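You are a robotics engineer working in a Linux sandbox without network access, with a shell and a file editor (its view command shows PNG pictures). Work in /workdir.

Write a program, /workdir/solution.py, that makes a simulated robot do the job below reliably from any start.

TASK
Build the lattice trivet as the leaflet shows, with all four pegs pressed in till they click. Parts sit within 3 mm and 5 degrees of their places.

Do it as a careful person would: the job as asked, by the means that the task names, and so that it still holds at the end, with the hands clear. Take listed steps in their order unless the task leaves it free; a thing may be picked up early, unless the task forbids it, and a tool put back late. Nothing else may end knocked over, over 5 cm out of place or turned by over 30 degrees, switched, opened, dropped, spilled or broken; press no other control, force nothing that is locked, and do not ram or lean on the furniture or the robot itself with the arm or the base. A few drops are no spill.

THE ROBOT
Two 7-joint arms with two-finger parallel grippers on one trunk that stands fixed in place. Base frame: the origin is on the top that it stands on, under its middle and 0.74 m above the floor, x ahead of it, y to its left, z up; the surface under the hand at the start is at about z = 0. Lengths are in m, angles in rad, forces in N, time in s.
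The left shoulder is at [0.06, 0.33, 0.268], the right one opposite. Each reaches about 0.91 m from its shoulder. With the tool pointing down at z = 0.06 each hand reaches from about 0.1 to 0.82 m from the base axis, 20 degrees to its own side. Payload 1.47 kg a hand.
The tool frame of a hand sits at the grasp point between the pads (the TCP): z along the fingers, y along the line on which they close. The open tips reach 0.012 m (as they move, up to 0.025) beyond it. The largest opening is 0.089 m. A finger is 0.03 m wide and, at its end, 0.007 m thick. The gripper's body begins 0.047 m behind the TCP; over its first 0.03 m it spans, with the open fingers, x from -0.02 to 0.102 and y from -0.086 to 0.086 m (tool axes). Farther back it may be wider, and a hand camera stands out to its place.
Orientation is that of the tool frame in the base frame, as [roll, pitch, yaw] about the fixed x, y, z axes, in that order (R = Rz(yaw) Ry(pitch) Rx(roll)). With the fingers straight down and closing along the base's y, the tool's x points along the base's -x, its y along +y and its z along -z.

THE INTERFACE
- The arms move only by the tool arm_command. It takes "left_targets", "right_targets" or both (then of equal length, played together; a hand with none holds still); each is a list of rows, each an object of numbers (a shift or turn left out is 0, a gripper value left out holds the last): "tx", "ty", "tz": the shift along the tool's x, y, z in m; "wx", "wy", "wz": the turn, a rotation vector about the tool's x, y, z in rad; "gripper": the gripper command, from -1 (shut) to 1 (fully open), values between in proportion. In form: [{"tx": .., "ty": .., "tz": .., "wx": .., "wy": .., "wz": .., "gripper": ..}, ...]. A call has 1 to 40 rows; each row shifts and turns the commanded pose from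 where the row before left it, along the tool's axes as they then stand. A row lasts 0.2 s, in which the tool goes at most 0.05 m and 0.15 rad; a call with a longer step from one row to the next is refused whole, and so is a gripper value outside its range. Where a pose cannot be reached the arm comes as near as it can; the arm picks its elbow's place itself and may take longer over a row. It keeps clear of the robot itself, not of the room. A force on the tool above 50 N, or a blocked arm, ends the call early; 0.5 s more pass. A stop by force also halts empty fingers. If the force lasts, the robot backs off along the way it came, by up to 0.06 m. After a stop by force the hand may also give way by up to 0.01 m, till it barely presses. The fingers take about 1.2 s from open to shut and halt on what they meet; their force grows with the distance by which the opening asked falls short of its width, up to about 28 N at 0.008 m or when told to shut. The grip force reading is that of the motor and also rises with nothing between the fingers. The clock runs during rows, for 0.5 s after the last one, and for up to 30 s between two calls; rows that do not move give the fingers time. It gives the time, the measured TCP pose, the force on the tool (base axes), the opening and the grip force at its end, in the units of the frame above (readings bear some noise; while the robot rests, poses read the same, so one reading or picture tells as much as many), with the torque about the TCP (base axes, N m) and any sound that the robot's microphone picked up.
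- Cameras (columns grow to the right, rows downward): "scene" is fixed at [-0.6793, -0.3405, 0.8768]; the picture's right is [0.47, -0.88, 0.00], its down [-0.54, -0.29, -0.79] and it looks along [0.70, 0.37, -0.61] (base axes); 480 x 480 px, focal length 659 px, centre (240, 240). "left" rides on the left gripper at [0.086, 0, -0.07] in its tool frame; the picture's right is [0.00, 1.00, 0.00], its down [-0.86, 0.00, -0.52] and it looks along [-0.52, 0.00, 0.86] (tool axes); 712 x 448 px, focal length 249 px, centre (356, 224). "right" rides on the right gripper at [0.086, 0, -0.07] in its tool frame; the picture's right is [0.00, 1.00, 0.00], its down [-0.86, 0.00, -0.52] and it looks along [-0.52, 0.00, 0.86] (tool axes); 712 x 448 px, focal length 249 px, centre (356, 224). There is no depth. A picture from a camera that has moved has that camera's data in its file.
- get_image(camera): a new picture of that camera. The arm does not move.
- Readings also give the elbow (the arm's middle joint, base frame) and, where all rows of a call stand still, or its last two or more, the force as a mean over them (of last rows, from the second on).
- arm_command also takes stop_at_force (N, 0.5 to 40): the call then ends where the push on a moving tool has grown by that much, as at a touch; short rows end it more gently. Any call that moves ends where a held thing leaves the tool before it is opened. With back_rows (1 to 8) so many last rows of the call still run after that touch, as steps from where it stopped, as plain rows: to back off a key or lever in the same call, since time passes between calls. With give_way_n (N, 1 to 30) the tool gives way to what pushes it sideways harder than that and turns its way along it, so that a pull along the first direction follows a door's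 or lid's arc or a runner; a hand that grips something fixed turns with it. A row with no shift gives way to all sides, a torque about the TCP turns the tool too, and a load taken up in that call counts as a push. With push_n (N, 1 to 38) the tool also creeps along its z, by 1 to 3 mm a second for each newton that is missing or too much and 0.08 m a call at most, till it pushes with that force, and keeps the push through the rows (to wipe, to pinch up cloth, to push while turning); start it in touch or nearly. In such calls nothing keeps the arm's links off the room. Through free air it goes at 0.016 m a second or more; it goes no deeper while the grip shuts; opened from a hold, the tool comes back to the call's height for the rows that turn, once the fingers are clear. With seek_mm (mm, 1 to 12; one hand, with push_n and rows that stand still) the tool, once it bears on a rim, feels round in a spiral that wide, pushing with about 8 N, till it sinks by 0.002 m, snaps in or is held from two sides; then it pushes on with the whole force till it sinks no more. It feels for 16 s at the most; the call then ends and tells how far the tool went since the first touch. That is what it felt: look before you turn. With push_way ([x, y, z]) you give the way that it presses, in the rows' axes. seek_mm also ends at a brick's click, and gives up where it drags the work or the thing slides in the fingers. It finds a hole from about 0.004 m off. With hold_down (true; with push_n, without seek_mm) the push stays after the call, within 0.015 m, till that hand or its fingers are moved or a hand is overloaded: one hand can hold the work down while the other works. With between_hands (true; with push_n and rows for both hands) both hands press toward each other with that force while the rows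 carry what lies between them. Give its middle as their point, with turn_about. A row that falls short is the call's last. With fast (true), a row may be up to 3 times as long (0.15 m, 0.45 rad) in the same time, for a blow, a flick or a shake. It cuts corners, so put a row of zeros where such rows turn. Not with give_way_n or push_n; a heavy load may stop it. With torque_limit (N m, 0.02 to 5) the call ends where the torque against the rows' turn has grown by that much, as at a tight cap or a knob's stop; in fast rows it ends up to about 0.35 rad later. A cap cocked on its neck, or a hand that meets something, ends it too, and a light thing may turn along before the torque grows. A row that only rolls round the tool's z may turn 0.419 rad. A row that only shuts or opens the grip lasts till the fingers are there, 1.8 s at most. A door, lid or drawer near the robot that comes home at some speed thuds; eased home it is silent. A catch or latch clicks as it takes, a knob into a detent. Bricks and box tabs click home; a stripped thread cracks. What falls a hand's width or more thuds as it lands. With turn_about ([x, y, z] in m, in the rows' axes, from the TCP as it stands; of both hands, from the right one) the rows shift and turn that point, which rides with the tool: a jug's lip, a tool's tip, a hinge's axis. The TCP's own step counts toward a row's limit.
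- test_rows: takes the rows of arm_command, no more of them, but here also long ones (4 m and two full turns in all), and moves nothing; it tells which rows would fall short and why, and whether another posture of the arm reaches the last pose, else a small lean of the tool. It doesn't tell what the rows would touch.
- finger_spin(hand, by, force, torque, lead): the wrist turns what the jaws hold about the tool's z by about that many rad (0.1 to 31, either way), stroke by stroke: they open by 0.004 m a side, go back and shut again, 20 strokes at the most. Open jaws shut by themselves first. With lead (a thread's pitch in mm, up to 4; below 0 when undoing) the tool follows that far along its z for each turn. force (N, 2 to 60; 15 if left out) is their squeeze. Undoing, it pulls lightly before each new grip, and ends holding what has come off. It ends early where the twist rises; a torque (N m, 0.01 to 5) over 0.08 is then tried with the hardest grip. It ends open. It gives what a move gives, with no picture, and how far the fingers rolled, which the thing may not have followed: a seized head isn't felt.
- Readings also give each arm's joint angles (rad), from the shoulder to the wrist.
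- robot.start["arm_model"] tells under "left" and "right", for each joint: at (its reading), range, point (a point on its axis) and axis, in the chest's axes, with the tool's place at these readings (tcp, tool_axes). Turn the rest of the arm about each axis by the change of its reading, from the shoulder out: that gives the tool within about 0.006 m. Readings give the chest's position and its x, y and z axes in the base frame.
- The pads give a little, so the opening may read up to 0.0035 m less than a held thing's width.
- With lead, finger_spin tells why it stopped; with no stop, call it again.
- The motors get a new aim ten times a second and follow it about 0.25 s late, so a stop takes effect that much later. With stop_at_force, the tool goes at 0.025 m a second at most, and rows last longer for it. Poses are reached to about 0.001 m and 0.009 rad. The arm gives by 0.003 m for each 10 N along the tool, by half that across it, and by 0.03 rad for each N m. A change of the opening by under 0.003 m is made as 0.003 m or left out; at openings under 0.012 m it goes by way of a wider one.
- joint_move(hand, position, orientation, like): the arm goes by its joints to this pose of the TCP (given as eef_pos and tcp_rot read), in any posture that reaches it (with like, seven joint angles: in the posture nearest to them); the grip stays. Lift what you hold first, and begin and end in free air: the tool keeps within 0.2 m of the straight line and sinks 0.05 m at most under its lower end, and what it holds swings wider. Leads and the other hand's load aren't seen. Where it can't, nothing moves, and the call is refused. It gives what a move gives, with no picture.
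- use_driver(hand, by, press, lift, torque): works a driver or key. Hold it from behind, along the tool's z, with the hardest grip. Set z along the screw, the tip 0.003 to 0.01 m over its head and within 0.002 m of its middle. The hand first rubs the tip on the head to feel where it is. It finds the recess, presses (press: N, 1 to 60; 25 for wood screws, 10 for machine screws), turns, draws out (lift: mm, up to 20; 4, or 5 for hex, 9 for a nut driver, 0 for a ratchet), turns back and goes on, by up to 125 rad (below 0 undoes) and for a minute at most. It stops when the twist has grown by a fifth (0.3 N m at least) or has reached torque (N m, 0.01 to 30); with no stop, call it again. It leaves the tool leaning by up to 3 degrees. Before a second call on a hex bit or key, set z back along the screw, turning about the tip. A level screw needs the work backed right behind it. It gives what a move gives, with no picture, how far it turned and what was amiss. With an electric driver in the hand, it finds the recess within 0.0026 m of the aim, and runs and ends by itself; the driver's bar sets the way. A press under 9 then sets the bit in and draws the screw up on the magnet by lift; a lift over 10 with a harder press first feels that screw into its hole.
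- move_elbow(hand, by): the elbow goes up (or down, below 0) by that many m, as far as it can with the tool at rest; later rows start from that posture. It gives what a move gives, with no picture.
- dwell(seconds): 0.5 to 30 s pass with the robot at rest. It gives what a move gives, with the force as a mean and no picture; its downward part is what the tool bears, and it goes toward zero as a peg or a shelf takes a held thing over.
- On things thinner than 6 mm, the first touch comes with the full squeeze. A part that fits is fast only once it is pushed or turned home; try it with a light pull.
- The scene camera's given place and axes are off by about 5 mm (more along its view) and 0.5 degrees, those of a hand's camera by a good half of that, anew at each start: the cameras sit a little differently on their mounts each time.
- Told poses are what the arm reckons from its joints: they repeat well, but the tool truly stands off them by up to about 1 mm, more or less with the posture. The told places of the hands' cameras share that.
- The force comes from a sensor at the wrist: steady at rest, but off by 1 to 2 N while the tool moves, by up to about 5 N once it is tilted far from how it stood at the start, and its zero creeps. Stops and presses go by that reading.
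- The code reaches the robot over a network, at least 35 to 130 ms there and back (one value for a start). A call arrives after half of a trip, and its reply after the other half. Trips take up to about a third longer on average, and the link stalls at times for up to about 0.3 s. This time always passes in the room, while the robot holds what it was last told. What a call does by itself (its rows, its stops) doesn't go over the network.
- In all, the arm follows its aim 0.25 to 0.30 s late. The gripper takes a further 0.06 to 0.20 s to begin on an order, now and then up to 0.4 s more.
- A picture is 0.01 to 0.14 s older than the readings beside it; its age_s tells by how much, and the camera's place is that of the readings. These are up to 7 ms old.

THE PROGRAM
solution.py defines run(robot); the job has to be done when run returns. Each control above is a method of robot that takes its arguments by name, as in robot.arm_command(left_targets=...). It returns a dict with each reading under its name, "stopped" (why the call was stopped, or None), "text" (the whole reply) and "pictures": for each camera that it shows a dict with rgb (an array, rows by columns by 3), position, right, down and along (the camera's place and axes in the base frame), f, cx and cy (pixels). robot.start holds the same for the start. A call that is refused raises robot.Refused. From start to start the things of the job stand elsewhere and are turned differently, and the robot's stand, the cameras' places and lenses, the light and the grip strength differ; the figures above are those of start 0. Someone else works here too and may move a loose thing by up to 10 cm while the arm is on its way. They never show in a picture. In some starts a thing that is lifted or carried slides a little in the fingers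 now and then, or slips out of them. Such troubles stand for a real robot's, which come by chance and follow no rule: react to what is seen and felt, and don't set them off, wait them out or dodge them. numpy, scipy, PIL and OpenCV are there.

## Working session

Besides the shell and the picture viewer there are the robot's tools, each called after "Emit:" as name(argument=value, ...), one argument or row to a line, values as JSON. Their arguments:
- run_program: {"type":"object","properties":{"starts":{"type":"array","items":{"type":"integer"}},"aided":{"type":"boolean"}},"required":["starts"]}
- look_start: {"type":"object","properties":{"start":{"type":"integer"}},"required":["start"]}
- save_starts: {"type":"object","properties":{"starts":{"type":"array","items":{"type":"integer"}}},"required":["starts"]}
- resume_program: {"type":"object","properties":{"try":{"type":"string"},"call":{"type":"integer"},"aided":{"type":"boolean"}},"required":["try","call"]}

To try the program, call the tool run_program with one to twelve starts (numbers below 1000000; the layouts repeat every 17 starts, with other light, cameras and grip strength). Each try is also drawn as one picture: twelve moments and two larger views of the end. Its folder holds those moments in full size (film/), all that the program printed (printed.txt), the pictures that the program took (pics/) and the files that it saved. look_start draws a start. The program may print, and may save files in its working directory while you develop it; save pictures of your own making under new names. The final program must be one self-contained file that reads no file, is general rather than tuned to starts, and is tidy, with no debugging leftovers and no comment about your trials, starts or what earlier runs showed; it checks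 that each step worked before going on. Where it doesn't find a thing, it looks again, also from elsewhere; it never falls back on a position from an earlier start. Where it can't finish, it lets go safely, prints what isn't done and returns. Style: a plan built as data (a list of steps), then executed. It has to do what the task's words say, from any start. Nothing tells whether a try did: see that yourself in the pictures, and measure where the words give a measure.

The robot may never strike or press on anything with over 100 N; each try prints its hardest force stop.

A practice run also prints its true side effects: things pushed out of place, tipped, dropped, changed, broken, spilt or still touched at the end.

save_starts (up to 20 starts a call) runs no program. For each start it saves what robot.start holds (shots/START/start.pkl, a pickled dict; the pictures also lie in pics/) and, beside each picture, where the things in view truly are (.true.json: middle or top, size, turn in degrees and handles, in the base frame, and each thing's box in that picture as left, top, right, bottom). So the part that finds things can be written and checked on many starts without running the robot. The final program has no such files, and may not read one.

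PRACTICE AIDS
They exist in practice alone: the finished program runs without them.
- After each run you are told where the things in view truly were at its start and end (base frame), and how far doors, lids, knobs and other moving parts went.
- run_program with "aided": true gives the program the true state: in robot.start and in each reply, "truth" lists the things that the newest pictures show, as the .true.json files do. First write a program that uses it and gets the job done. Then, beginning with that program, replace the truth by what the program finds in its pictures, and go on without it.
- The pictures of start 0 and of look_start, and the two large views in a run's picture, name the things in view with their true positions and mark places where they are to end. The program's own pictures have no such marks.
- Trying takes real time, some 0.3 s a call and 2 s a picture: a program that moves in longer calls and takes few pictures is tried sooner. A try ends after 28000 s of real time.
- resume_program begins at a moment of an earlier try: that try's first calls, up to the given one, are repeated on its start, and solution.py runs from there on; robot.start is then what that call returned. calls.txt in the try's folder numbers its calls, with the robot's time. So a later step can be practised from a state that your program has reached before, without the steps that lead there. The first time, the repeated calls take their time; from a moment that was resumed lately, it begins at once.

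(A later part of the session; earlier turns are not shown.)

View /workdir/dev/scenes0.png

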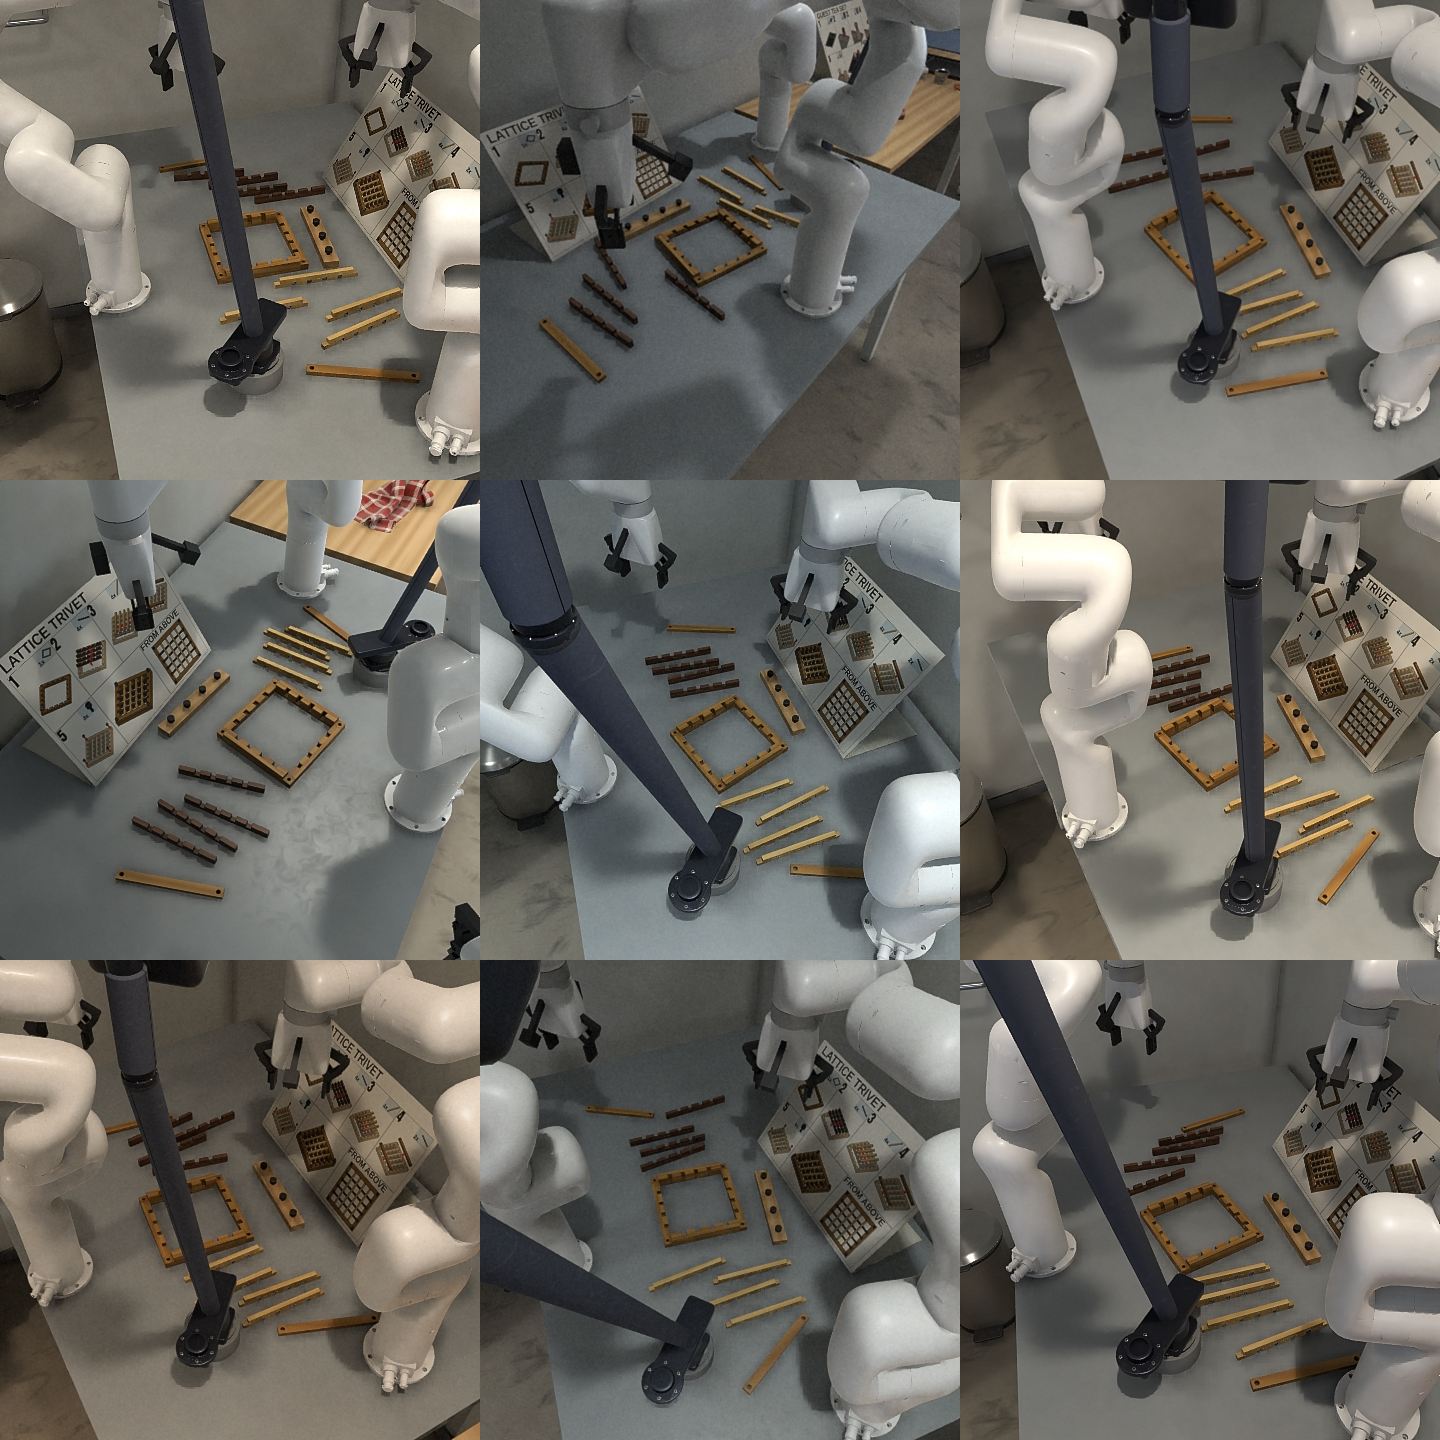

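View /workdir/dev/scenes1.png

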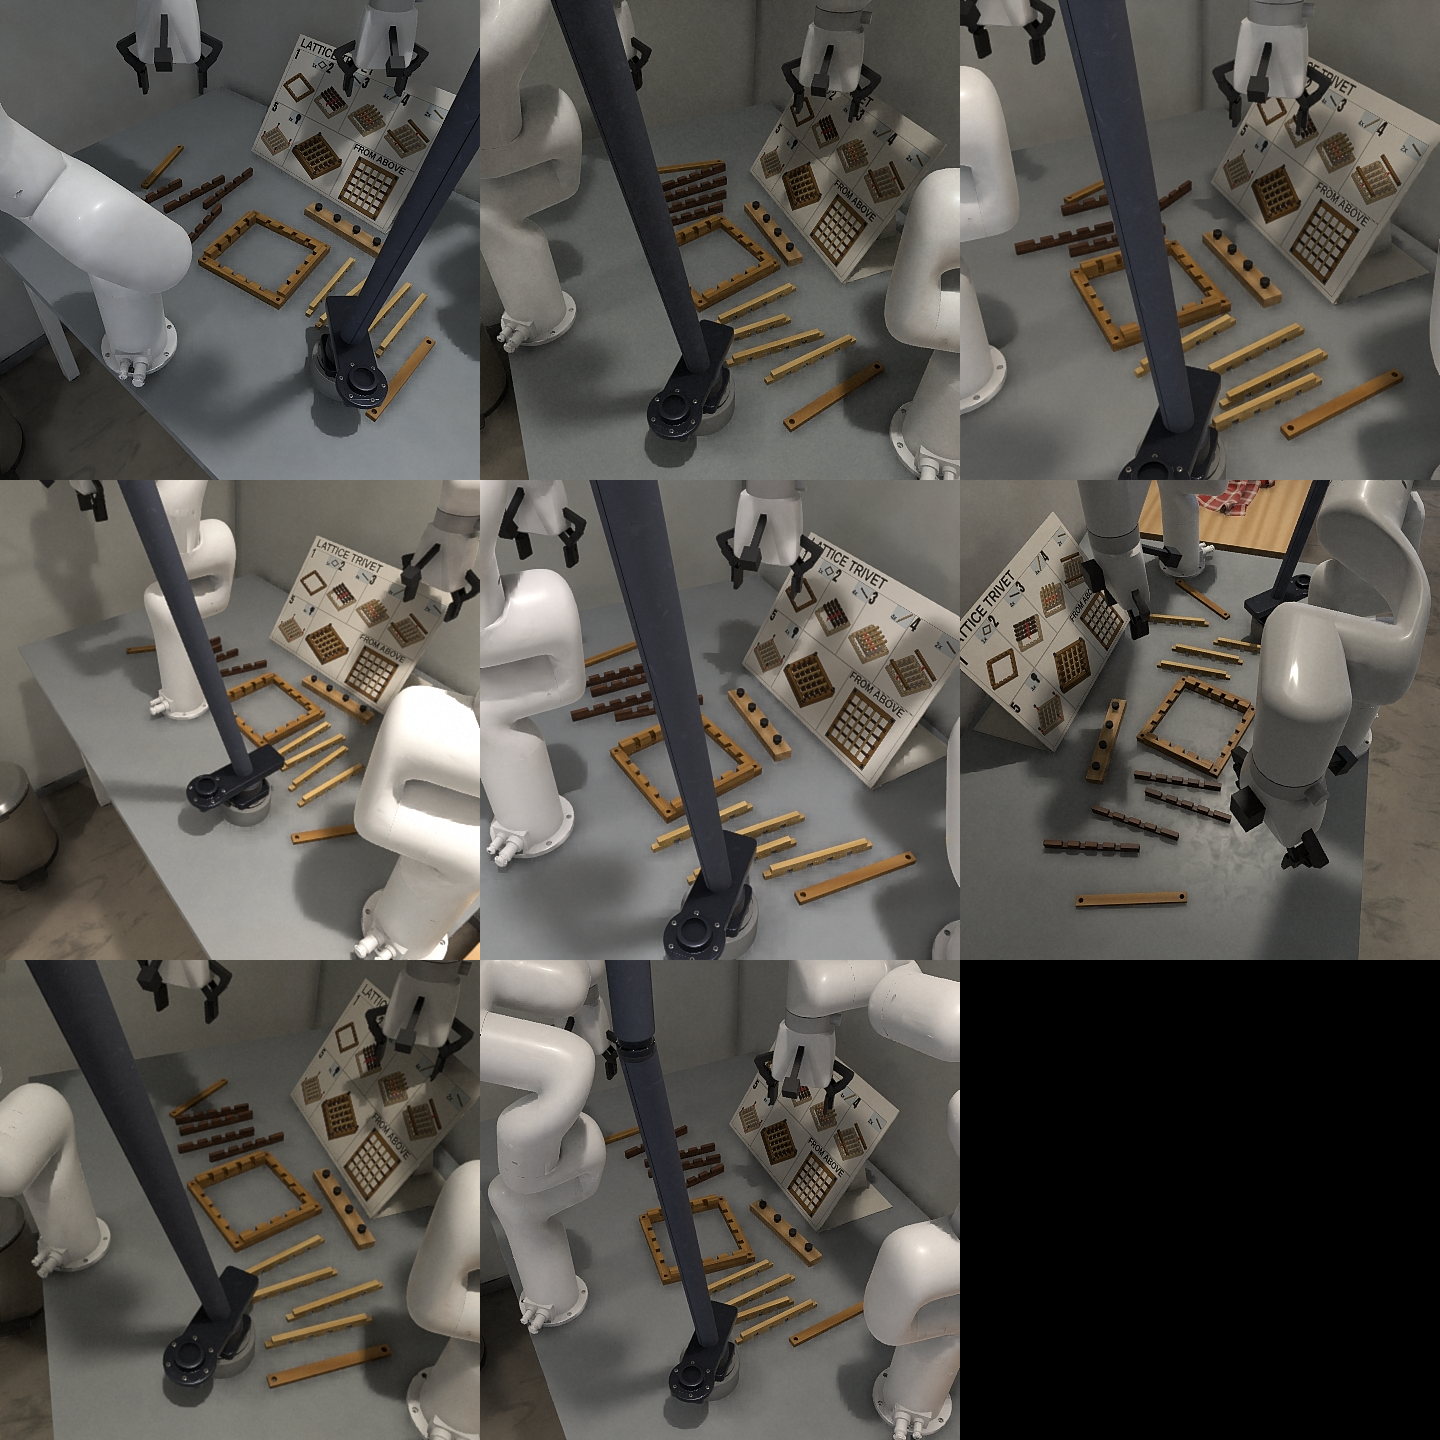

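```bash
cd /workdir; python3 -c "
from PIL import Image
for cam in ['left','right']:
    W=Image.new('RGB',(534*3,336*6))
    for i,s in enumerate(range(17)):
        W.paste(Image.open(f'shots/{s}/pics/000_{cam}.png').resize((534,336)),((i%3)*534,(i//3)*336))
    W.save(f'dev/{cam}s.png')
import pickle
for s in range(17):
    d=pickle.load(open(f'shots/{s}/start.pkl','rb'))
    print(s,d['left_eef_pos'],d['left_tcp_rot'],d['right_eef_pos'],d['right_tcp_rot'],d['chest position'],d['arm_model']['left']['point'][0],d['arm_model']['right']['point'][0], [ (k,round(p['f'],1),p['rgb'].shape) for k,p in d['pictures'].items()], d['pictures']['scene']['position'])
    print('    ',d['left_joint angles'],d['right_joint angles'])
"
```

```text
0 [0.3789, 0.3498, 0.2966] [3.14, 0.0, 3.142] [0.4622, -0.0226, 0.3491] [3.142, -0.002, -3.14] [0.0, 0.0, 0.2679] [0.06, 0.33, 0.0] [0.06, -0.33, 0.0] [('scene', 659.4, (480, 480, 3)), ('right', 248.6, (448, 712, 3)), ('left', 248.6, (448, 712, 3))] [-0.6793 -0.3405  0.8768]
     [1.023, -0.846, -0.75, 2.311, -0.538, 1.531, -2.648] [0.419, 0.103, 0.251, 1.574, -0.024, 1.468, -2.471]
1 [0.3991, 0.4466, 0.3006] [-3.141, 0.0, -3.141] [0.4623, 0.0245, 0.3118] [3.14, 0.0, -3.141] [0.0001, -0.0001, 0.268] [0.06, 0.33, 0.0] [0.06, -0.33, 0.0] [('scene', 435.0, (480, 480, 3)), ('right', 248.6, (448, 712, 3)), ('left', 248.6, (448, 712, 3))] [0.2775 0.9367 0.6799]
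     [-0.586, -0.421, 0.211, 2.231, 0.089, 1.323, 2.726] [0.574, 0.201, 0.169, 1.557, -0.033, 1.386, -2.396]
2 [0.4544, 0.4272, 0.3204] [3.142, 0.002, 3.142] [0.3867, -0.0625, 0.2742] [-3.141, 0.0, -3.141] [-0.0003, 0.0, 0.2681] [0.06, 0.33, 0.0] [0.06, -0.33, 0.0] [('scene', 659.4, (480, 480, 3)), ('right', 248.6, (448, 712, 3)), ('left', 248.6, (448, 712, 3))] [-0.5948 -0.1966  1.1072]
     [-1.101, -0.351, 0.726, 2.03, 0.236, 1.382, 2.69] [0.661, -0.185, 0.023, 2.105, 0.005, 1.222, -2.459]
3 [0.2485, 0.6834, 0.3009] [-3.142, 0.0, 3.142] [0.4912, -0.0046, 0.3169] [3.141, 0.002, 3.141] [-0.0001, 0.0, 0.2679] [0.06, 0.33, 0.0] [0.06, -0.33, 0.0] [('scene', 547.3, (480, 480, 3)), ('right', 248.6, (448, 712, 3)), ('left', 248.6, (448, 712, 3))] [0.5188 0.707  0.9315]
     [-1.71, -0.318, 0.545, 2.103, 0.168, 1.316, 1.911] [0.44, 0.218, 0.239, 1.522, -0.052, 1.407, -2.459]
4 [0.4411, 0.388, 0.2526] [-3.142, 0.002, -3.142] [0.4624, 0.0136, 0.2487] [3.141, 0.0, 3.141] [0.0001, -0.0001, 0.268] [0.06, 0.33, 0.0] [0.06, -0.33, 0.0] [('scene', 465.7, (480, 480, 3)), ('right', 248.6, (448, 712, 3)), ('left', 248.6, (448, 712, 3))] [-0.2844 -0.1535  0.8617]
     [1.285, -0.881, -1.075, 2.217, -0.75, 1.48, -2.641] [0.552, 0.188, 0.169, 1.752, -0.033, 1.204, -2.41]
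5 [0.4133, 0.4837, 0.3378] [3.141, 0.0, 3.141] [0.4622, 0.0051, 0.3311] [-3.14, -0.002, -3.14] [-0.0002, 0.0, 0.268] [0.06, 0.33, 0.0] [0.06, -0.33, 0.0] [('scene', 659.4, (480, 480, 3)), ('right', 248.6, (448, 712, 3)), ('left', 248.6, (448, 712, 3))] [-0.6206 -0.1189  1.0022]
     [-0.88, -0.346, 0.387, 2.046, 0.131, 1.421, 2.608] [0.515, 0.161, 0.201, 1.552, -0.033, 1.433, -2.426]
6 [0.3957, 0.4169, 0.3103] [3.142, 0.0, 3.142] [0.3876, -0.0576, 0.2985] [3.14, 0.0, 3.14] [0.0001, 0.0001, 0.2678] [0.06, 0.33, 0.0] [0.06, -0.33, 0.0] [('scene', 659.4, (480, 480, 3)), ('right', 248.6, (448, 712, 3)), ('left', 248.6, (448, 712, 3))] [-0.586  -0.2035  1.057 ]
     [-0.944, -0.543, 0.536, 2.227, 0.271, 1.398, 2.621] [0.62, -0.18, 0.068, 2.032, 0.012, 1.288, -2.457]
7 [0.3934, 0.4471, 0.2952] [-3.138, 0.002, -3.133] [0.4629, 0.0069, 0.2919] [-3.141, 0.0, 3.141] [-0.0001, -0.0, 0.268] [0.06, 0.33, 0.0] [0.06, -0.33, 0.0] [('scene', 449.0, (480, 480, 3)), ('right', 248.6, (448, 712, 3)), ('left', 248.6, (448, 712, 3))] [-0.201  -0.1566  0.8848]
     [-0.951, -0.496, 0.494, 2.255, 0.237, 1.339, 2.587] [0.548, 0.161, 0.164, 1.663, -0.026, 1.319, -2.426]
8 [0.5122, 0.3963, 0.2414] [-3.141, 0.002, -3.141] [0.479, -0.1076, 0.2656] [-3.142, 0.0, 3.14] [0.0001, 0.0002, 0.2679] [0.06, 0.33, 0.0] [0.06, -0.33, 0.0] [('scene', 497.5, (480, 480, 3)), ('right', 248.6, (448, 712, 3)), ('left', 248.6, (448, 712, 3))] [-0.3695 -0.2587  0.7521]
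     [-1.684, -0.405, 1.377, 2.04, 0.426, 1.215, 2.663] [0.387, -0.007, 0.099, 1.939, 0.002, 1.208, -2.653]
9 [0.374, 0.2727, 0.3153] [-3.142, 0.0, 3.141] [0.4515, -0.1005, 0.2719] [3.141, 0.0, 3.141] [0.0001, -0.0, 0.268] [0.06, 0.33, 0.0] [0.06, -0.33, 0.0] [('scene', 488.3, (480, 480, 3)), ('right', 248.6, (448, 712, 3)), ('left', 248.6, (448, 712, 3))] [-0.4305  0.181   0.7035]
     [0.75, -0.614, -0.422, 2.285, -0.241, 1.433, -2.709] [0.463, -0.079, 0.065, 2.002, 0.005, 1.218, -2.616]
10 [0.4587, 0.3655, 0.27] [3.139, 0.002, 3.14] [0.4887, -0.0514, 0.2637] [3.142, 0.0, 3.142] [0.0001, 0.0001, 0.268] [0.06, 0.33, 0.0] [0.06, -0.33, 0.0] [('scene', 511.7, (480, 480, 3)), ('right', 248.6, (448, 712, 3)), ('left', 248.6, (448, 712, 3))] [-0.3897 -0.182   0.6833]
     [-1.066, -0.414, 0.845, 2.178, 0.319, 1.262, 2.773] [0.15, 0.129, 0.454, 1.796, -0.059, 1.229, -2.522]
11 [0.4637, 0.4324, 0.3056] [3.142, -0.002, 3.141] [0.4625, 0.0086, 0.2414] [-3.14, -0.002, -3.141] [-0.0001, -0.0002, 0.2681] [0.06, 0.33, 0.0] [0.06, -0.33, 0.0] [('scene', 628.4, (480, 480, 3)), ('right', 248.6, (448, 712, 3)), ('left', 248.6, (448, 712, 3))] [-0.4124 -0.1428  0.6277]
     [-0.651, -0.227, 0.36, 2.04, 0.082, 1.316, 2.822] [0.532, 0.182, 0.183, 1.782, -0.037, 1.183, -2.417]
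12 [0.0689, 0.7304, 0.3411] [-3.142, 0.0, 3.141] [0.4624, 0.0151, 0.2745] [3.141, 0.0, 3.142] [0.0, 0.0001, 0.2679] [0.06, 0.33, 0.0] [0.06, -0.33, 0.0] [('scene', 437.5, (480, 480, 3)), ('right', 248.6, (448, 712, 3)), ('left', 248.6, (448, 712, 3))] [-0.3089 -0.4051  0.6882]
     [-1.513, -0.264, -0.031, 1.991, -0.009, 1.415, 1.599] [0.51, 0.183, 0.22, 1.686, -0.042, 1.276, -2.403]
13 [0.4227, 0.4815, 0.2718] [-3.141, 0.0, -3.141] [0.4544, 0.0866, 0.2667] [3.141, -0.002, -3.142] [-0.0001, 0.0001, 0.268] [0.06, 0.33, 0.0] [0.06, -0.33, 0.0] [('scene', 571.8, (480, 480, 3)), ('right', 248.6, (448, 712, 3)), ('left', 248.6, (448, 712, 3))] [-0.3888 -0.1424  0.7013]
     [-0.808, -0.304, 0.365, 2.204, 0.113, 1.225, 2.644] [0.761, 0.34, 0.065, 1.491, -0.021, 1.312, -2.316]
14 [0.4129, 0.5026, 0.2908] [3.142, 0.0, -3.141] [0.3884, 0.0533, 0.2811] [-3.141, 0.0, 3.14] [-0.0001, 0.0, 0.268] [0.06, 0.33, 0.0] [0.06, -0.33, 0.0] [('scene', 502.6, (480, 480, 3)), ('right', 248.6, (448, 712, 3)), ('left', 248.6, (448, 712, 3))] [0.6202 0.6698 0.8839]
     [-1.232, -0.38, 0.663, 2.15, 0.239, 1.304, 2.471] [0.792, 0.091, 0.073, 1.78, -0.007, 1.271, -2.272]
15 [0.3801, 0.2636, 0.3173] [3.136, 0.003, 3.138] [0.4971, -0.1006, 0.2505] [3.142, 0.0, 3.14] [-0.0, -0.0, 0.2679] [0.06, 0.33, 0.0] [0.06, -0.33, 0.0] [('scene', 513.5, (480, 480, 3)), ('right', 248.6, (448, 712, 3)), ('left', 248.6, (448, 712, 3))] [-0.33   -0.1912  0.7116]
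     [1.326, -0.824, -0.75, 2.234, -0.531, 1.578, -2.388] [0.232, 0.066, 0.258, 1.899, -0.019, 1.176, -2.642]
16 [0.4249, 0.4012, 0.2799] [3.141, 0.0, 3.142] [0.3891, -0.0372, 0.3167] [3.14, -0.003, -3.14] [0.0003, 0.0, 0.2681] [0.06, 0.33, 0.0] [0.06, -0.33, 0.0] [('scene', 659.4, (480, 480, 3)), ('right', 248.6, (448, 712, 3)), ('left', 248.6, (448, 712, 3))] [-0.5804 -0.2128  0.9709]
     [-0.981, -0.471, 0.658, 2.239, 0.291, 1.295, 2.683] [0.6, -0.133, 0.117, 1.93, 0.019, 1.344, -2.431]
```

View /workdir/dev/lefts.png

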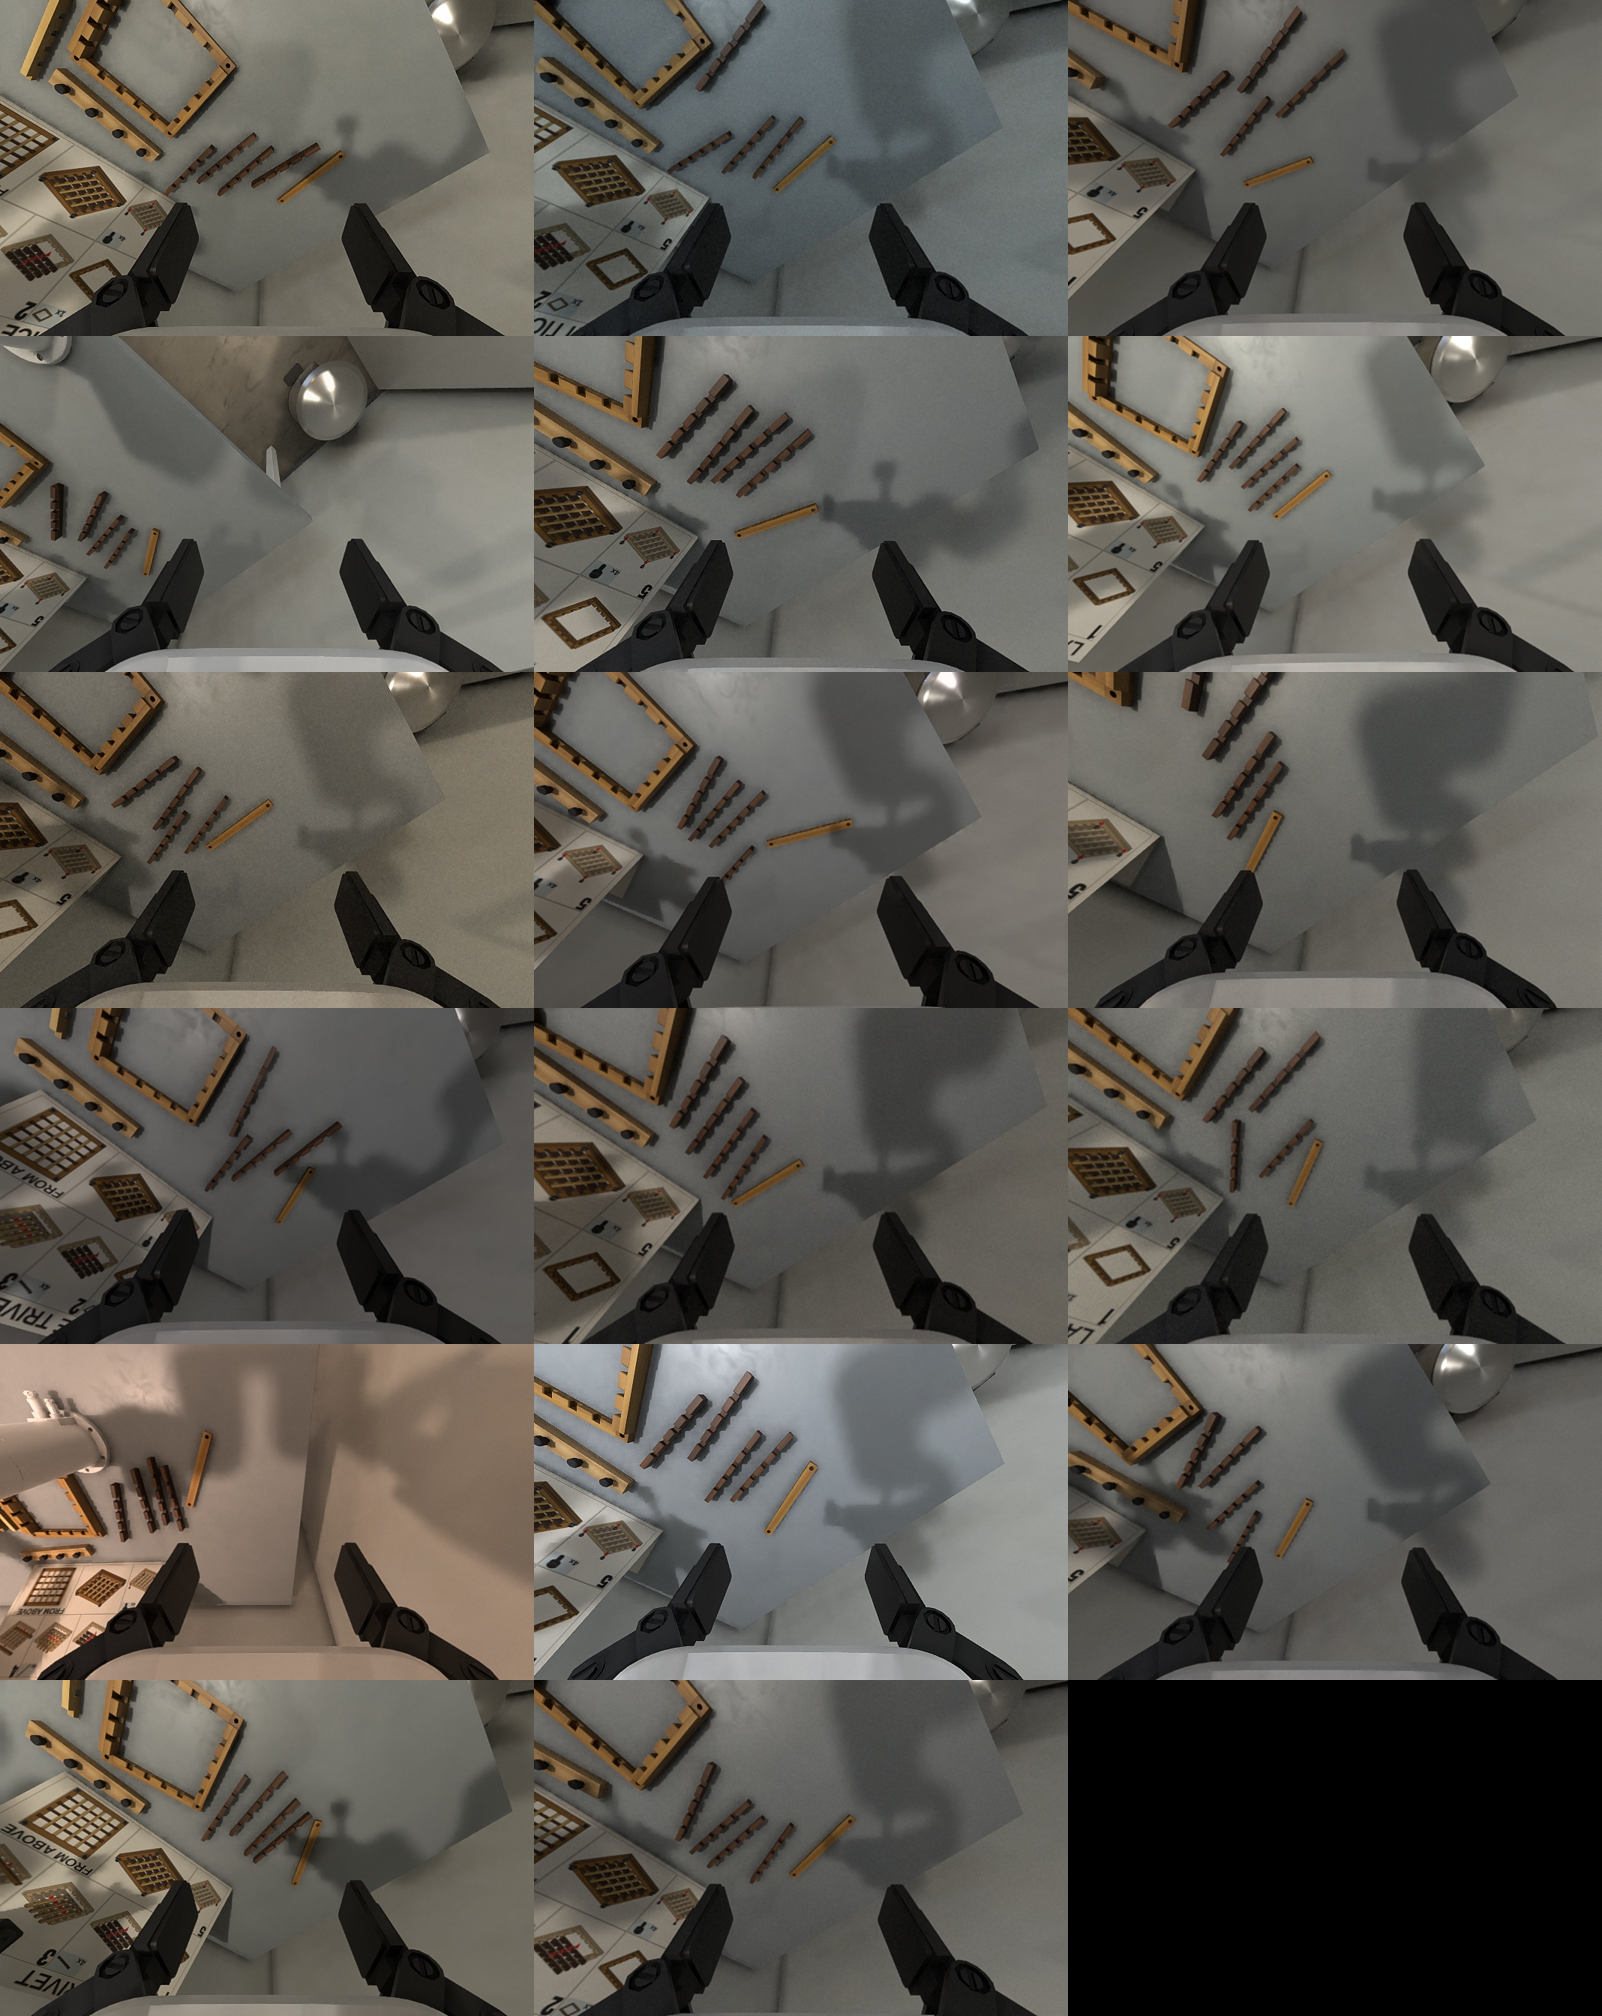

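Emit:
look_start(
  start=3,
)

```text
time: 0.0
left_eef_pos: [0.2485, 0.6834, 0.3009]
left_tcp_rot: [-3.142, 0.0, 3.142]
left_wrist_force: [0.0, 0.0, 0.0]
left_wrist_torque: [0.0, 0.0, 0.0]
left_finger_gap: 0.0887
left_gripper_force: 0.2
left_joint angles: [-1.71, -0.318, 0.545, 2.103, 0.168, 1.316, 1.911]
left_elbow: [0.0939, 0.285, 0.5599]
right_eef_pos: [0.4912, -0.0046, 0.3169]
right_tcp_rot: [3.141, 0.002, 3.141]
right_wrist_force: [0.0, 0.0, 0.0]
right_wrist_torque: [0.0, 0.0, 0.0]
right_finger_gap: 0.0887
right_gripper_force: 0.0
right_joint angles: [0.44, 0.218, 0.239, 1.522, -0.052, 1.407, -2.459]
right_elbow: [0.157, -0.271, 0.543]
chest position: [-0.0001, 0.0, 0.2679]
chest axes: [[1.0, 0.0, 0.0], [0.0, 1.0, 0.0], [0.0, 0.0, 1.0]]
pictures: runs/002_start3/pics/000_scene.png, runs/002_start3/pics/000_right.png, runs/002_start3/pics/000_left.png
```

```bash
cd /workdir; cat > dev/base.py <<'E'
import numpy as np, pickle
from scipy.spatial.transform import Rotation as Rot
def pose(r,h):
    return np.array(r[h+'_eef_pos']), Rot.from_euler('xyz',r[h+'_tcp_rot']).as_matrix()
def down(yaw,tilt=0.0):
    return (Rot.from_euler('z',yaw)*Rot.from_euler('y',tilt)).as_matrix()@np.diag([-1.,1,-1])
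def rows_to(p0,R0,p1,R1,step=0.045,turn=0.14,grip=None):
    rv=Rot.from_matrix(R0.T@R1).as_rotvec()
    n=max(1,int(np.ceil(max(np.linalg.norm(p1-p0)/step,np.linalg.norm(rv)/turn))))
    rows=[];R=R0
    for i in range(n):
        t=R.T@(p1-p0)/n; w=rv/n
        d=dict(tx=t[0],ty=t[1],tz=t[2],wx=w[0],wy=w[1],wz=w[2])
        d={k:float(v) for k,v in d.items()}
        if grip is not None: d['gripper']=grip
        rows.append(d); R=R@Rot.from_rotvec(w).as_matrix()
    return rows
class B:
    def __init__(s,robot):
        s.r=robot; s.last=robot.start; s.shots=[]
    def go(s,h,p,R,grip=None,**k):
        p0,R0=pose(s.last,h)
        rows=rows_to(p0,R0,np.array(p,float),R,grip=grip)
        for i in range(0,len(rows),40):
            s.last=s.r.arm_command(**{h+'_targets':rows[i:i+40]},**k)
        p1,R1=pose(s.last,h)
        print('go',h,np.round(p,4),'err',np.round((p1-p)*1000,1),np.round(np.degrees(Rot.from_matrix(R.T@R1).as_rotvec()),2),s.last['stopped'],list(s.last.get('pictures',{})),s.last[h+'_joint angles'])
        return s.last
    def snap(s,h):
        r=s.r.get_image(camera=h)
        s.shots.append((h,r['pictures'][h],r.get('truth'),{k:v for k,v in r.items() if k not in('pictures','truth')}))
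        return r
    def camgo(s,h,c,yaw,tilt):
        R=down(yaw,tilt)
        return s.go(h,np.array(c)-R@np.array([0.086,0,-0.07]),R)
    def save(s):
        pickle.dump(s.shots,open('shots.pkl','wb'))
E
cat dev/base.py > solution.py; cat >> solution.py <<'E'
def run(robot):
    b=B(robot)
    print(robot.start.keys()); 
    print([x for x in dir(robot) if not x.startswith('_')])
    r=b.go('right',[0.35,-0.33,0.36],down(0))
    print(r['text']); print(r.keys())
    rad=np.radians
    b.camgo('left',[0.39,0.085,0.27],rad(-45),rad(-20)); r=b.snap('left'); print(r['text']); print(r.keys())
    b.camgo('left',[0.39+0.09,0.085+0.05,0.27],rad(-45),rad(-20)); b.snap('left')
    b.camgo('left',[0.39-0.03,0.085-0.09,0.27],rad(-45),rad(-20)); b.snap('left')
    b.camgo('left',[0.303,0.162,0.22],rad(-48),rad(31)); b.snap('left')
    b.camgo('left',[0.303,0.162,0.16],rad(-48),rad(31)); b.snap('left')
    b.camgo('left',[0.303-0.06,0.162+0.066,0.13],rad(-48),0); b.snap('left')
    b.camgo('left',[0.303-0.066,0.162-0.06,0.13],rad(42),0); b.snap('left')
    b.camgo('left',[0.42,0.14,0.13],rad(42),0); b.snap('left')
    b.camgo('left',[0.47,0.38,0.13],rad(42),0); b.snap('left')
    b.camgo('left',[0.34,0.11,0.13],rad(-52),0); b.snap('left')
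    b.go('left',[0.4,0.3,0.25],down(0))
    b.camgo('right',[0.17,-0.2,0.25],rad(45),0); b.snap('right')
    b.camgo('right',[0.14,-0.2,0.13],rad(45),0); b.snap('right')
    b.save()
E
```

```text
(no output)
```

Emit:
run_program(
  starts=[0],
  aided=true,
)

```text
start 0: the program ran to its end; ended at 29 s after 26 calls; force stops 0; side effects: none; picture: runs/003_start0/film.png
truly, at the start (base frame, m): trivet frame middle [0.303, 0.162, 0.013], turned -138.0 degrees; dark slat middle [0.516, 0.17, 0.01], turned -47.0 degrees; pale slat middle [0.271, -0.001, 0.01], turned -49.0 degrees; dark slat middle [0.486, 0.256, 0.01], turned -50.0 degrees; pale slat middle [0.138, 0.049, 0.01], turned -45.0 degrees; dark slat middle [0.518, 0.296, 0.01], turned -47.0 degrees; pale slat middle [0.244, -0.115, 0.01], turned -37.0 degrees; dark slat middle [0.503, 0.383, 0.01], turned -54.0 degrees; pale slat middle [0.18, -0.13, 0.01], turned -33.0 degrees; keeper bar middle [0.54, 0.444, 0.005], turned -44.0 degrees; keeper bar middle [0.081, -0.166, 0.005], turned -68.0 degrees; black peg middle [0.46, 0.095, 0.019], turned -142.0 degrees; black peg middle [0.421, 0.065, 0.019], turned -142.0 degrees; black peg middle [0.382, 0.034, 0.019], turned -142.0 degrees; black peg middle [0.342, 0.003, 0.019], turned -142.0 degrees; lattice trivet leaflet middle [0.553, -0.078, 0.133], turned -135.0 degrees
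truly, at the end (base frame, m): trivet frame middle [0.303, 0.162, 0.013], turned -138.0 degrees; dark slat middle [0.516, 0.17, 0.01], turned -47.0 degrees; pale slat middle [0.271, -0.001, 0.01], turned -49.0 degrees; dark slat middle [0.486, 0.256, 0.01], turned -50.0 degrees; pale slat middle [0.138, 0.049, 0.01], turned -45.0 degrees; dark slat middle [0.518, 0.296, 0.01], turned -47.0 degrees; pale slat middle [0.244, -0.115, 0.01], turned -37.0 degrees; dark slat middle [0.503, 0.383, 0.01], turned -54.0 degrees; pale slat middle [0.18, -0.13, 0.01], turned -33.0 degrees; keeper bar middle [0.54, 0.444, 0.005], turned -44.0 degrees; keeper bar middle [0.081, -0.166, 0.005], turned -68.0 degrees; black peg middle [0.46, 0.095, 0.019], turned -142.0 degrees; black peg middle [0.421, 0.065, 0.019], turned -142.0 degrees; black peg middle [0.382, 0.034, 0.019], turned -142.0 degrees; black peg middle [0.342, 0.003, 0.019], turned -142.0 degrees; peg block middle [0.401, 0.049, 0.009], turned -142.0 degrees
 angles: [0.312, -0.648, -0.206, 2.217, -0.122, 1.562, -2.995]
right_elbow: [-0.0662, -0.3819, 0.5331]
right joints allow a turn about the tool's z of: [6.283, -1.396]
chest position: [0.0, 0.0, 0.2679]
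chest axes: [[1.0, 0.0, 0.0], [0.0, 1.0, 0.0], [0.0, 0.0, 1.0]]
dict_keys(['stopped', 'text', 'time', 'left_eef_pos', 'left_tcp_rot', 'left_wrist_force', 'left_wrist_torque', 'left_finger_gap', 'left_gripper_force', 'left_joint angles', 'left_elbow', 'right_eef_pos', 'right_tcp_rot', 'right_wrist_force', 'right_wrist_torque', 'right_finger_gap', 'right_gripper_force', 'right_joint angles', 'right_elbow', "right joints allow a turn about the tool's z of", 'chest position', 'chest axes', 'truth', 'pictures'])
go left [0.4641 0.0109 0.2336] err [-0.9 -0.5  0.4] [0.02 0.29 0.12] None [] [2.023, -0.293, -1.306, 2.208, -0.389, 0.696, -2.988]
taken
dict_keys(['stopped', 'text', 'taken', 'truth', 'pictures'])
go left [0.5541 0.0609 0.2336] err [-0.1  0.5 -0.5] [-0.01 -0.17  0.06] None [] [2.281, -0.585, -1.632, 2.0, -0.695, 0.834, -2.988]
go left [ 0.4341 -0.0791  0.2336] err [1.  0.2 0.4] [-0.28 -0.23 -0.21] None [] [2.601, -0.473, -1.621, 2.04, -0.73, 0.824, -2.595]
go left [0.3282 0.134  0.1157] err [-1.1 -0.7  0.7] [0.35 0.11 0.43] None [] [2.543, -0.644, -1.726, 2.168, -0.557, 1.52, -2.8]
go left [0.3282 0.134  0.0557] err [ 0.6  0.5 -0.9] [-0.09  0.11 -0.01] None [] [2.653, -0.756, -1.883, 2.194, -0.689, 1.421, -2.726]
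go left [0.3005 0.1641 0.06  ] err [-0.7  0.2  0.2] [-0.21 -0.29  0.28] None [] [1.773, -0.75, -1.323, 2.794, -1.026, 0.885, -2.648]
go left [0.3009 0.1595 0.06  ] err [ 1.5 -0.3  0.3] [-0.09 -0.29 -0.55] None [] [1.623, -0.461, -1.136, 2.812, -0.719, 0.67, -1.267]
go left [0.4839 0.1975 0.06  ] err [ 1.  -0.4 -0.7] [-0.09  0.52  0.31] None [] [2.309, -0.501, -2.002, 2.288, -0.677, 0.757, -1.628]
go left [0.5339 0.4375 0.06  ] err [-0.6 -0.7  0.3] [ 0.38 -0.17  0.03] None [] [1.922, -0.583, -2.1, 2.14, -0.707, 0.81, -2.14]
go left [0.3929 0.0422 0.06  ] err [-0.4  0.1 -1.5] [-0.09  0.63  0.  ] None [] [2.583, -0.709, -1.831, 2.276, -0.927, 0.913, -2.683]
go left [0.4  0.3  0.25] err [-1.5  0.8 -1.8] [ 0.49 -0.52  0.03] None [] [1.29, -0.888, -0.915, 2.377, -0.667, 1.429, -2.436]
go right [ 0.2308 -0.1392  0.18  ] err [ 0.1  0.3 -1.1] [ 0.09  0.29 -0.01] None [] [1.133, -0.757, -0.276, 2.794, -0.213, 1.1, -2.897]
go right [ 0.2008 -0.1392  0.06  ] err [1.1 0.4 0.8] [ 0.09 -0.23  0.22] None [] [1.15, -0.501, -0.293, 3.044, -0.257, 0.593, -2.819]
```

```bash
cd /workdir; ls -R runs/003_start0; head -60 runs/003_start0/printed.txt; cat runs/003_start0/calls.txt
```

```text
runs/003_start0:
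calls.txt
film
film.png
pics
printed.txt
shots.pkl
solution.py

runs/003_start0/film:
00_0s.png
01_5s.png
02_5s.png
03_11s.png
04_11s.png
05_16s.png
06_16s.png
07_23s.png
08_23s.png
09_29s.png
10_29s.png
11_29s.png

runs/003_start0/pics:
000_left.json
000_left.png
000_right.json
000_right.png
000_scene.json
000_scene.png
004_left.json
004_left.png
006_left.json
006_left.png
008_left.json
008_left.png
011_left.json
011_left.png
013_left.json
013_left.png
015_left.json
015_left.png
018_left.json
018_left.png
020_left.json
020_left.png
022_left.json
022_left.png
025_left.json
025_left.png
028_right.json
028_right.png
031_right.json
031_right.png
dict_keys(['stopped', 'text', 'time', 'left_eef_pos', 'left_tcp_rot', 'left_wrist_force', 'left_wrist_torque', 'left_finger_gap', 'left_gripper_force', 'left_joint angles', 'left_elbow', 'right_eef_pos', 'right_tcp_rot', 'right_wrist_force', 'right_wrist_torque', 'right_finger_gap', 'right_gripper_force', 'right_joint angles', 'right_elbow', 'chest position', 'chest axes', 'truth', 'pictures', 'arm_model'])
['Refused', 'start']
go right [ 0.35 -0.33  0.36] err [ 0.2  0.5 -0.3] [ 0.02 -0.   -0.09] None [] [0.312, -0.648, -0.206, 2.217, -0.122, 1.562, -2.995]
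time: 3.0
left_eef_pos: [0.3789, 0.3499, 0.2966]
left_tcp_rot: [3.14, 0.0, 3.142]
left_wrist_force: [0.0, 0.0, -0.1]
left_wrist_torque: [0.0, 0.0, 0.0]
left_finger_gap: 0.0888
left_gripper_force: 0.0
left_joint angles: [1.021, -0.846, -0.75, 2.311, -0.538, 1.531, -2.648]
left_elbow: [-0.0111, 0.514, 0.491]
right_eef_pos: [0.3502, -0.3295, 0.3597]
right_tcp_rot: [3.142, 0.0, -3.14]
right_wrist_force: [0.2, 0.0, 0.1]
right_wrist_torque: [0.0, 0.02, 0.0]
right_finger_gap: 0.0888
right_gripper_force: 0.1
right_joint angles: [0.312, -0.648, -0.206, 2.217, -0.122, 1.562, -2.995]
right_elbow: [-0.0662, -0.3819, 0.5331]
right joints allow a turn about the tool's z of: [6.283, -1.396]
chest position: [0.0, 0.0, 0.2679]
chest axes: [[1.0, 0.0, 0.0], [0.0, 1.0, 0.0], [0.0, 0.0, 1.0]]
dict_keys(['stopped', 'text', 'time', 'left_eef_pos', 'left_tcp_rot', 'left_wrist_force', 'left_wrist_torque', 'left_finger_gap', 'left_gripper_force', 'left_joint angles', 'left_elbow', 'right_eef_pos', 'right_tcp_rot', 'right_wrist_force', 'right_wrist_torque', 'right_finger_gap', 'right_gripper_force', 'right_joint angles', 'right_elbow', "right joints allow a turn about the tool's z of", 'chest position', 'chest axes', 'truth', 'pictures'])
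go left [0.4641 0.0109 0.2336] err [-0.9 -0.5  0.4] [0.02 0.29 0.12] None [] [2.023, -0.293, -1.306, 2.208, -0.389, 0.696, -2.988]
taken
dict_keys(['stopped', 'text', 'taken', 'truth', 'pictures'])
go left [0.5541 0.0609 0.2336] err [-0.1  0.5 -0.5] [-0.01 -0.17  0.06] None [] [2.281, -0.585, -1.632, 2.0, -0.695, 0.834, -2.988]
go left [ 0.4341 -0.0791  0.2336] err [1.  0.2 0.4] [-0.28 -0.23 -0.21] None [] [2.601, -0.473, -1.621, 2.04, -0.73, 0.824, -2.595]
go left [0.3282 0.134  0.1157] err [-1.1 -0.7  0.7] [0.35 0.11 0.43] None [] [2.543, -0.644, -1.726, 2.168, -0.557, 1.52, -2.8]
go left [0.3282 0.134  0.0557] err [ 0.6  0.5 -0.9] [-0.09  0.11 -0.01] None [] [2.653, -0.756, -1.883, 2.194, -0.689, 1.421, -2.726]
go left [0.3005 0.1641 0.06  ] err [-0.7  0.2  0.2] [-0.21 -0.29  0.28] None [] [1.773, -0.75, -1.323, 2.794, -1.026, 0.885, -2.648]
go left [0.3009 0.1595 0.06  ] err [ 1.5 -0.3  0.3] [-0.09 -0.29 -0.55] None [] [1.623, -0.461, -1.136, 2.812, -0.719, 0.67, -1.267]
go left [0.4839 0.1975 0.06  ] err [ 1.  -0.4 -0.7] [-0.09  0.52  0.31] None [] [2.309, -0.501, -2.002, 2.288, -0.677, 0.757, -1.628]
go left [0.5339 0.4375 0.06  ] err [-0.6 -0.7  0.3] [ 0.38 -0.17  0.03] None [] [1.922, -0.583, -2.1, 2.14, -0.707, 0.81, -2.14]
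go left [0.3929 0.0422 0.06  ] err [-0.4  0.1 -1.5] [-0.09  0.63  0.  ] None [] [2.583, -0.709, -1.831, 2.276, -0.927, 0.913, -2.683]
go left [0.4  0.3  0.25] err [-1.5  0.8 -1.8] [ 0.49 -0.52  0.03] None [] [1.29, -0.888, -0.915, 2.377, -0.667, 1.429, -2.436]
go right [ 0.2308 -0.1392  0.18  ] err [ 0.1  0.3 -1.1] [ 0.09  0.29 -0.01] None [] [1.133, -0.757, -0.276, 2.794, -0.213, 1.1, -2.897]
go right [ 0.2008 -0.1392  0.06  ] err [1.1 0.4 0.8] [ 0.09 -0.23  0.22] None [] [1.15, -0.501, -0.293, 3.044, -0.257, 0.593, -2.819]
1 3.0 s arm_command
2 5.3 s arm_command
3 5.4 s get_image
4 6.7 s arm_command
5 6.8 s get_image
6 8.4 s arm_command
7 8.5 s get_image
8 10.6 s arm_command
9 10.7 s get_image
10 11.7 s arm_command
11 11.8 s get_image
12 13.3 s arm_command
13 13.4 s get_image
14 16.4 s arm_command
15 16.5 s get_image
16 18.2 s arm_command
17 18.3 s get_image
18 20.1 s arm_command
19 20.2 s get_image
20 23.3 s arm_command
21 23.6 s get_image
22 25.8 s arm_command
23 27.9 s arm_command
24 28.0 s get_image
25 29.3 s arm_command
26 29.4 s get_image
```

View /workdir/runs/003_start0/film.png

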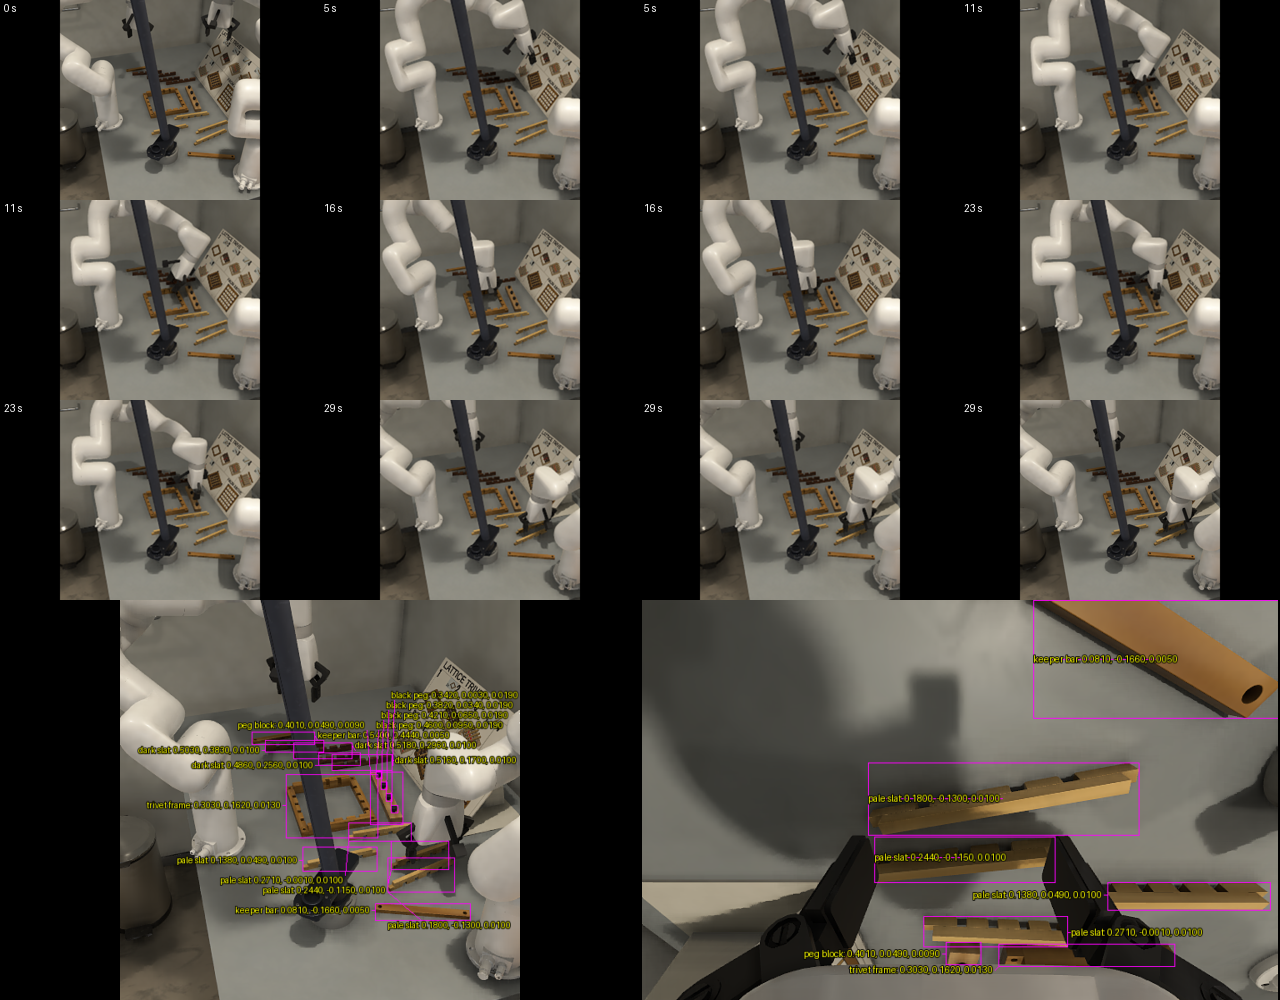

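```bash
cd /workdir; cat > dev/up.py <<'E'
import sys
from PIL import Image
def up(src,dst,k=2,box=None,rot=True,gain=1.0):
    im=Image.open(src).convert('RGB')
    if rot: im=im.rotate(180)
    if box: im=im.crop(box)
    im=im.point(lambda v:min(255,int(v*gain)))
    im.resize((int(im.width*k),int(im.height*k)),Image.LANCZOS).save(dst)
E
python3 -c "
import sys; sys.path.insert(0,'dev')
from up import up
for n in ['004','006','008','011','013','015','018','020','022','025']:
    up(f'runs/003_start0/pics/{n}_left.png',f'dev/v{n}.png',2.2,gain=1.4)
for n in ['028','031']:
    up(f'runs/003_start0/pics/{n}_right.png',f'dev/v{n}.png',2.2,gain=1.4)
"
```

```text
(no output)
```

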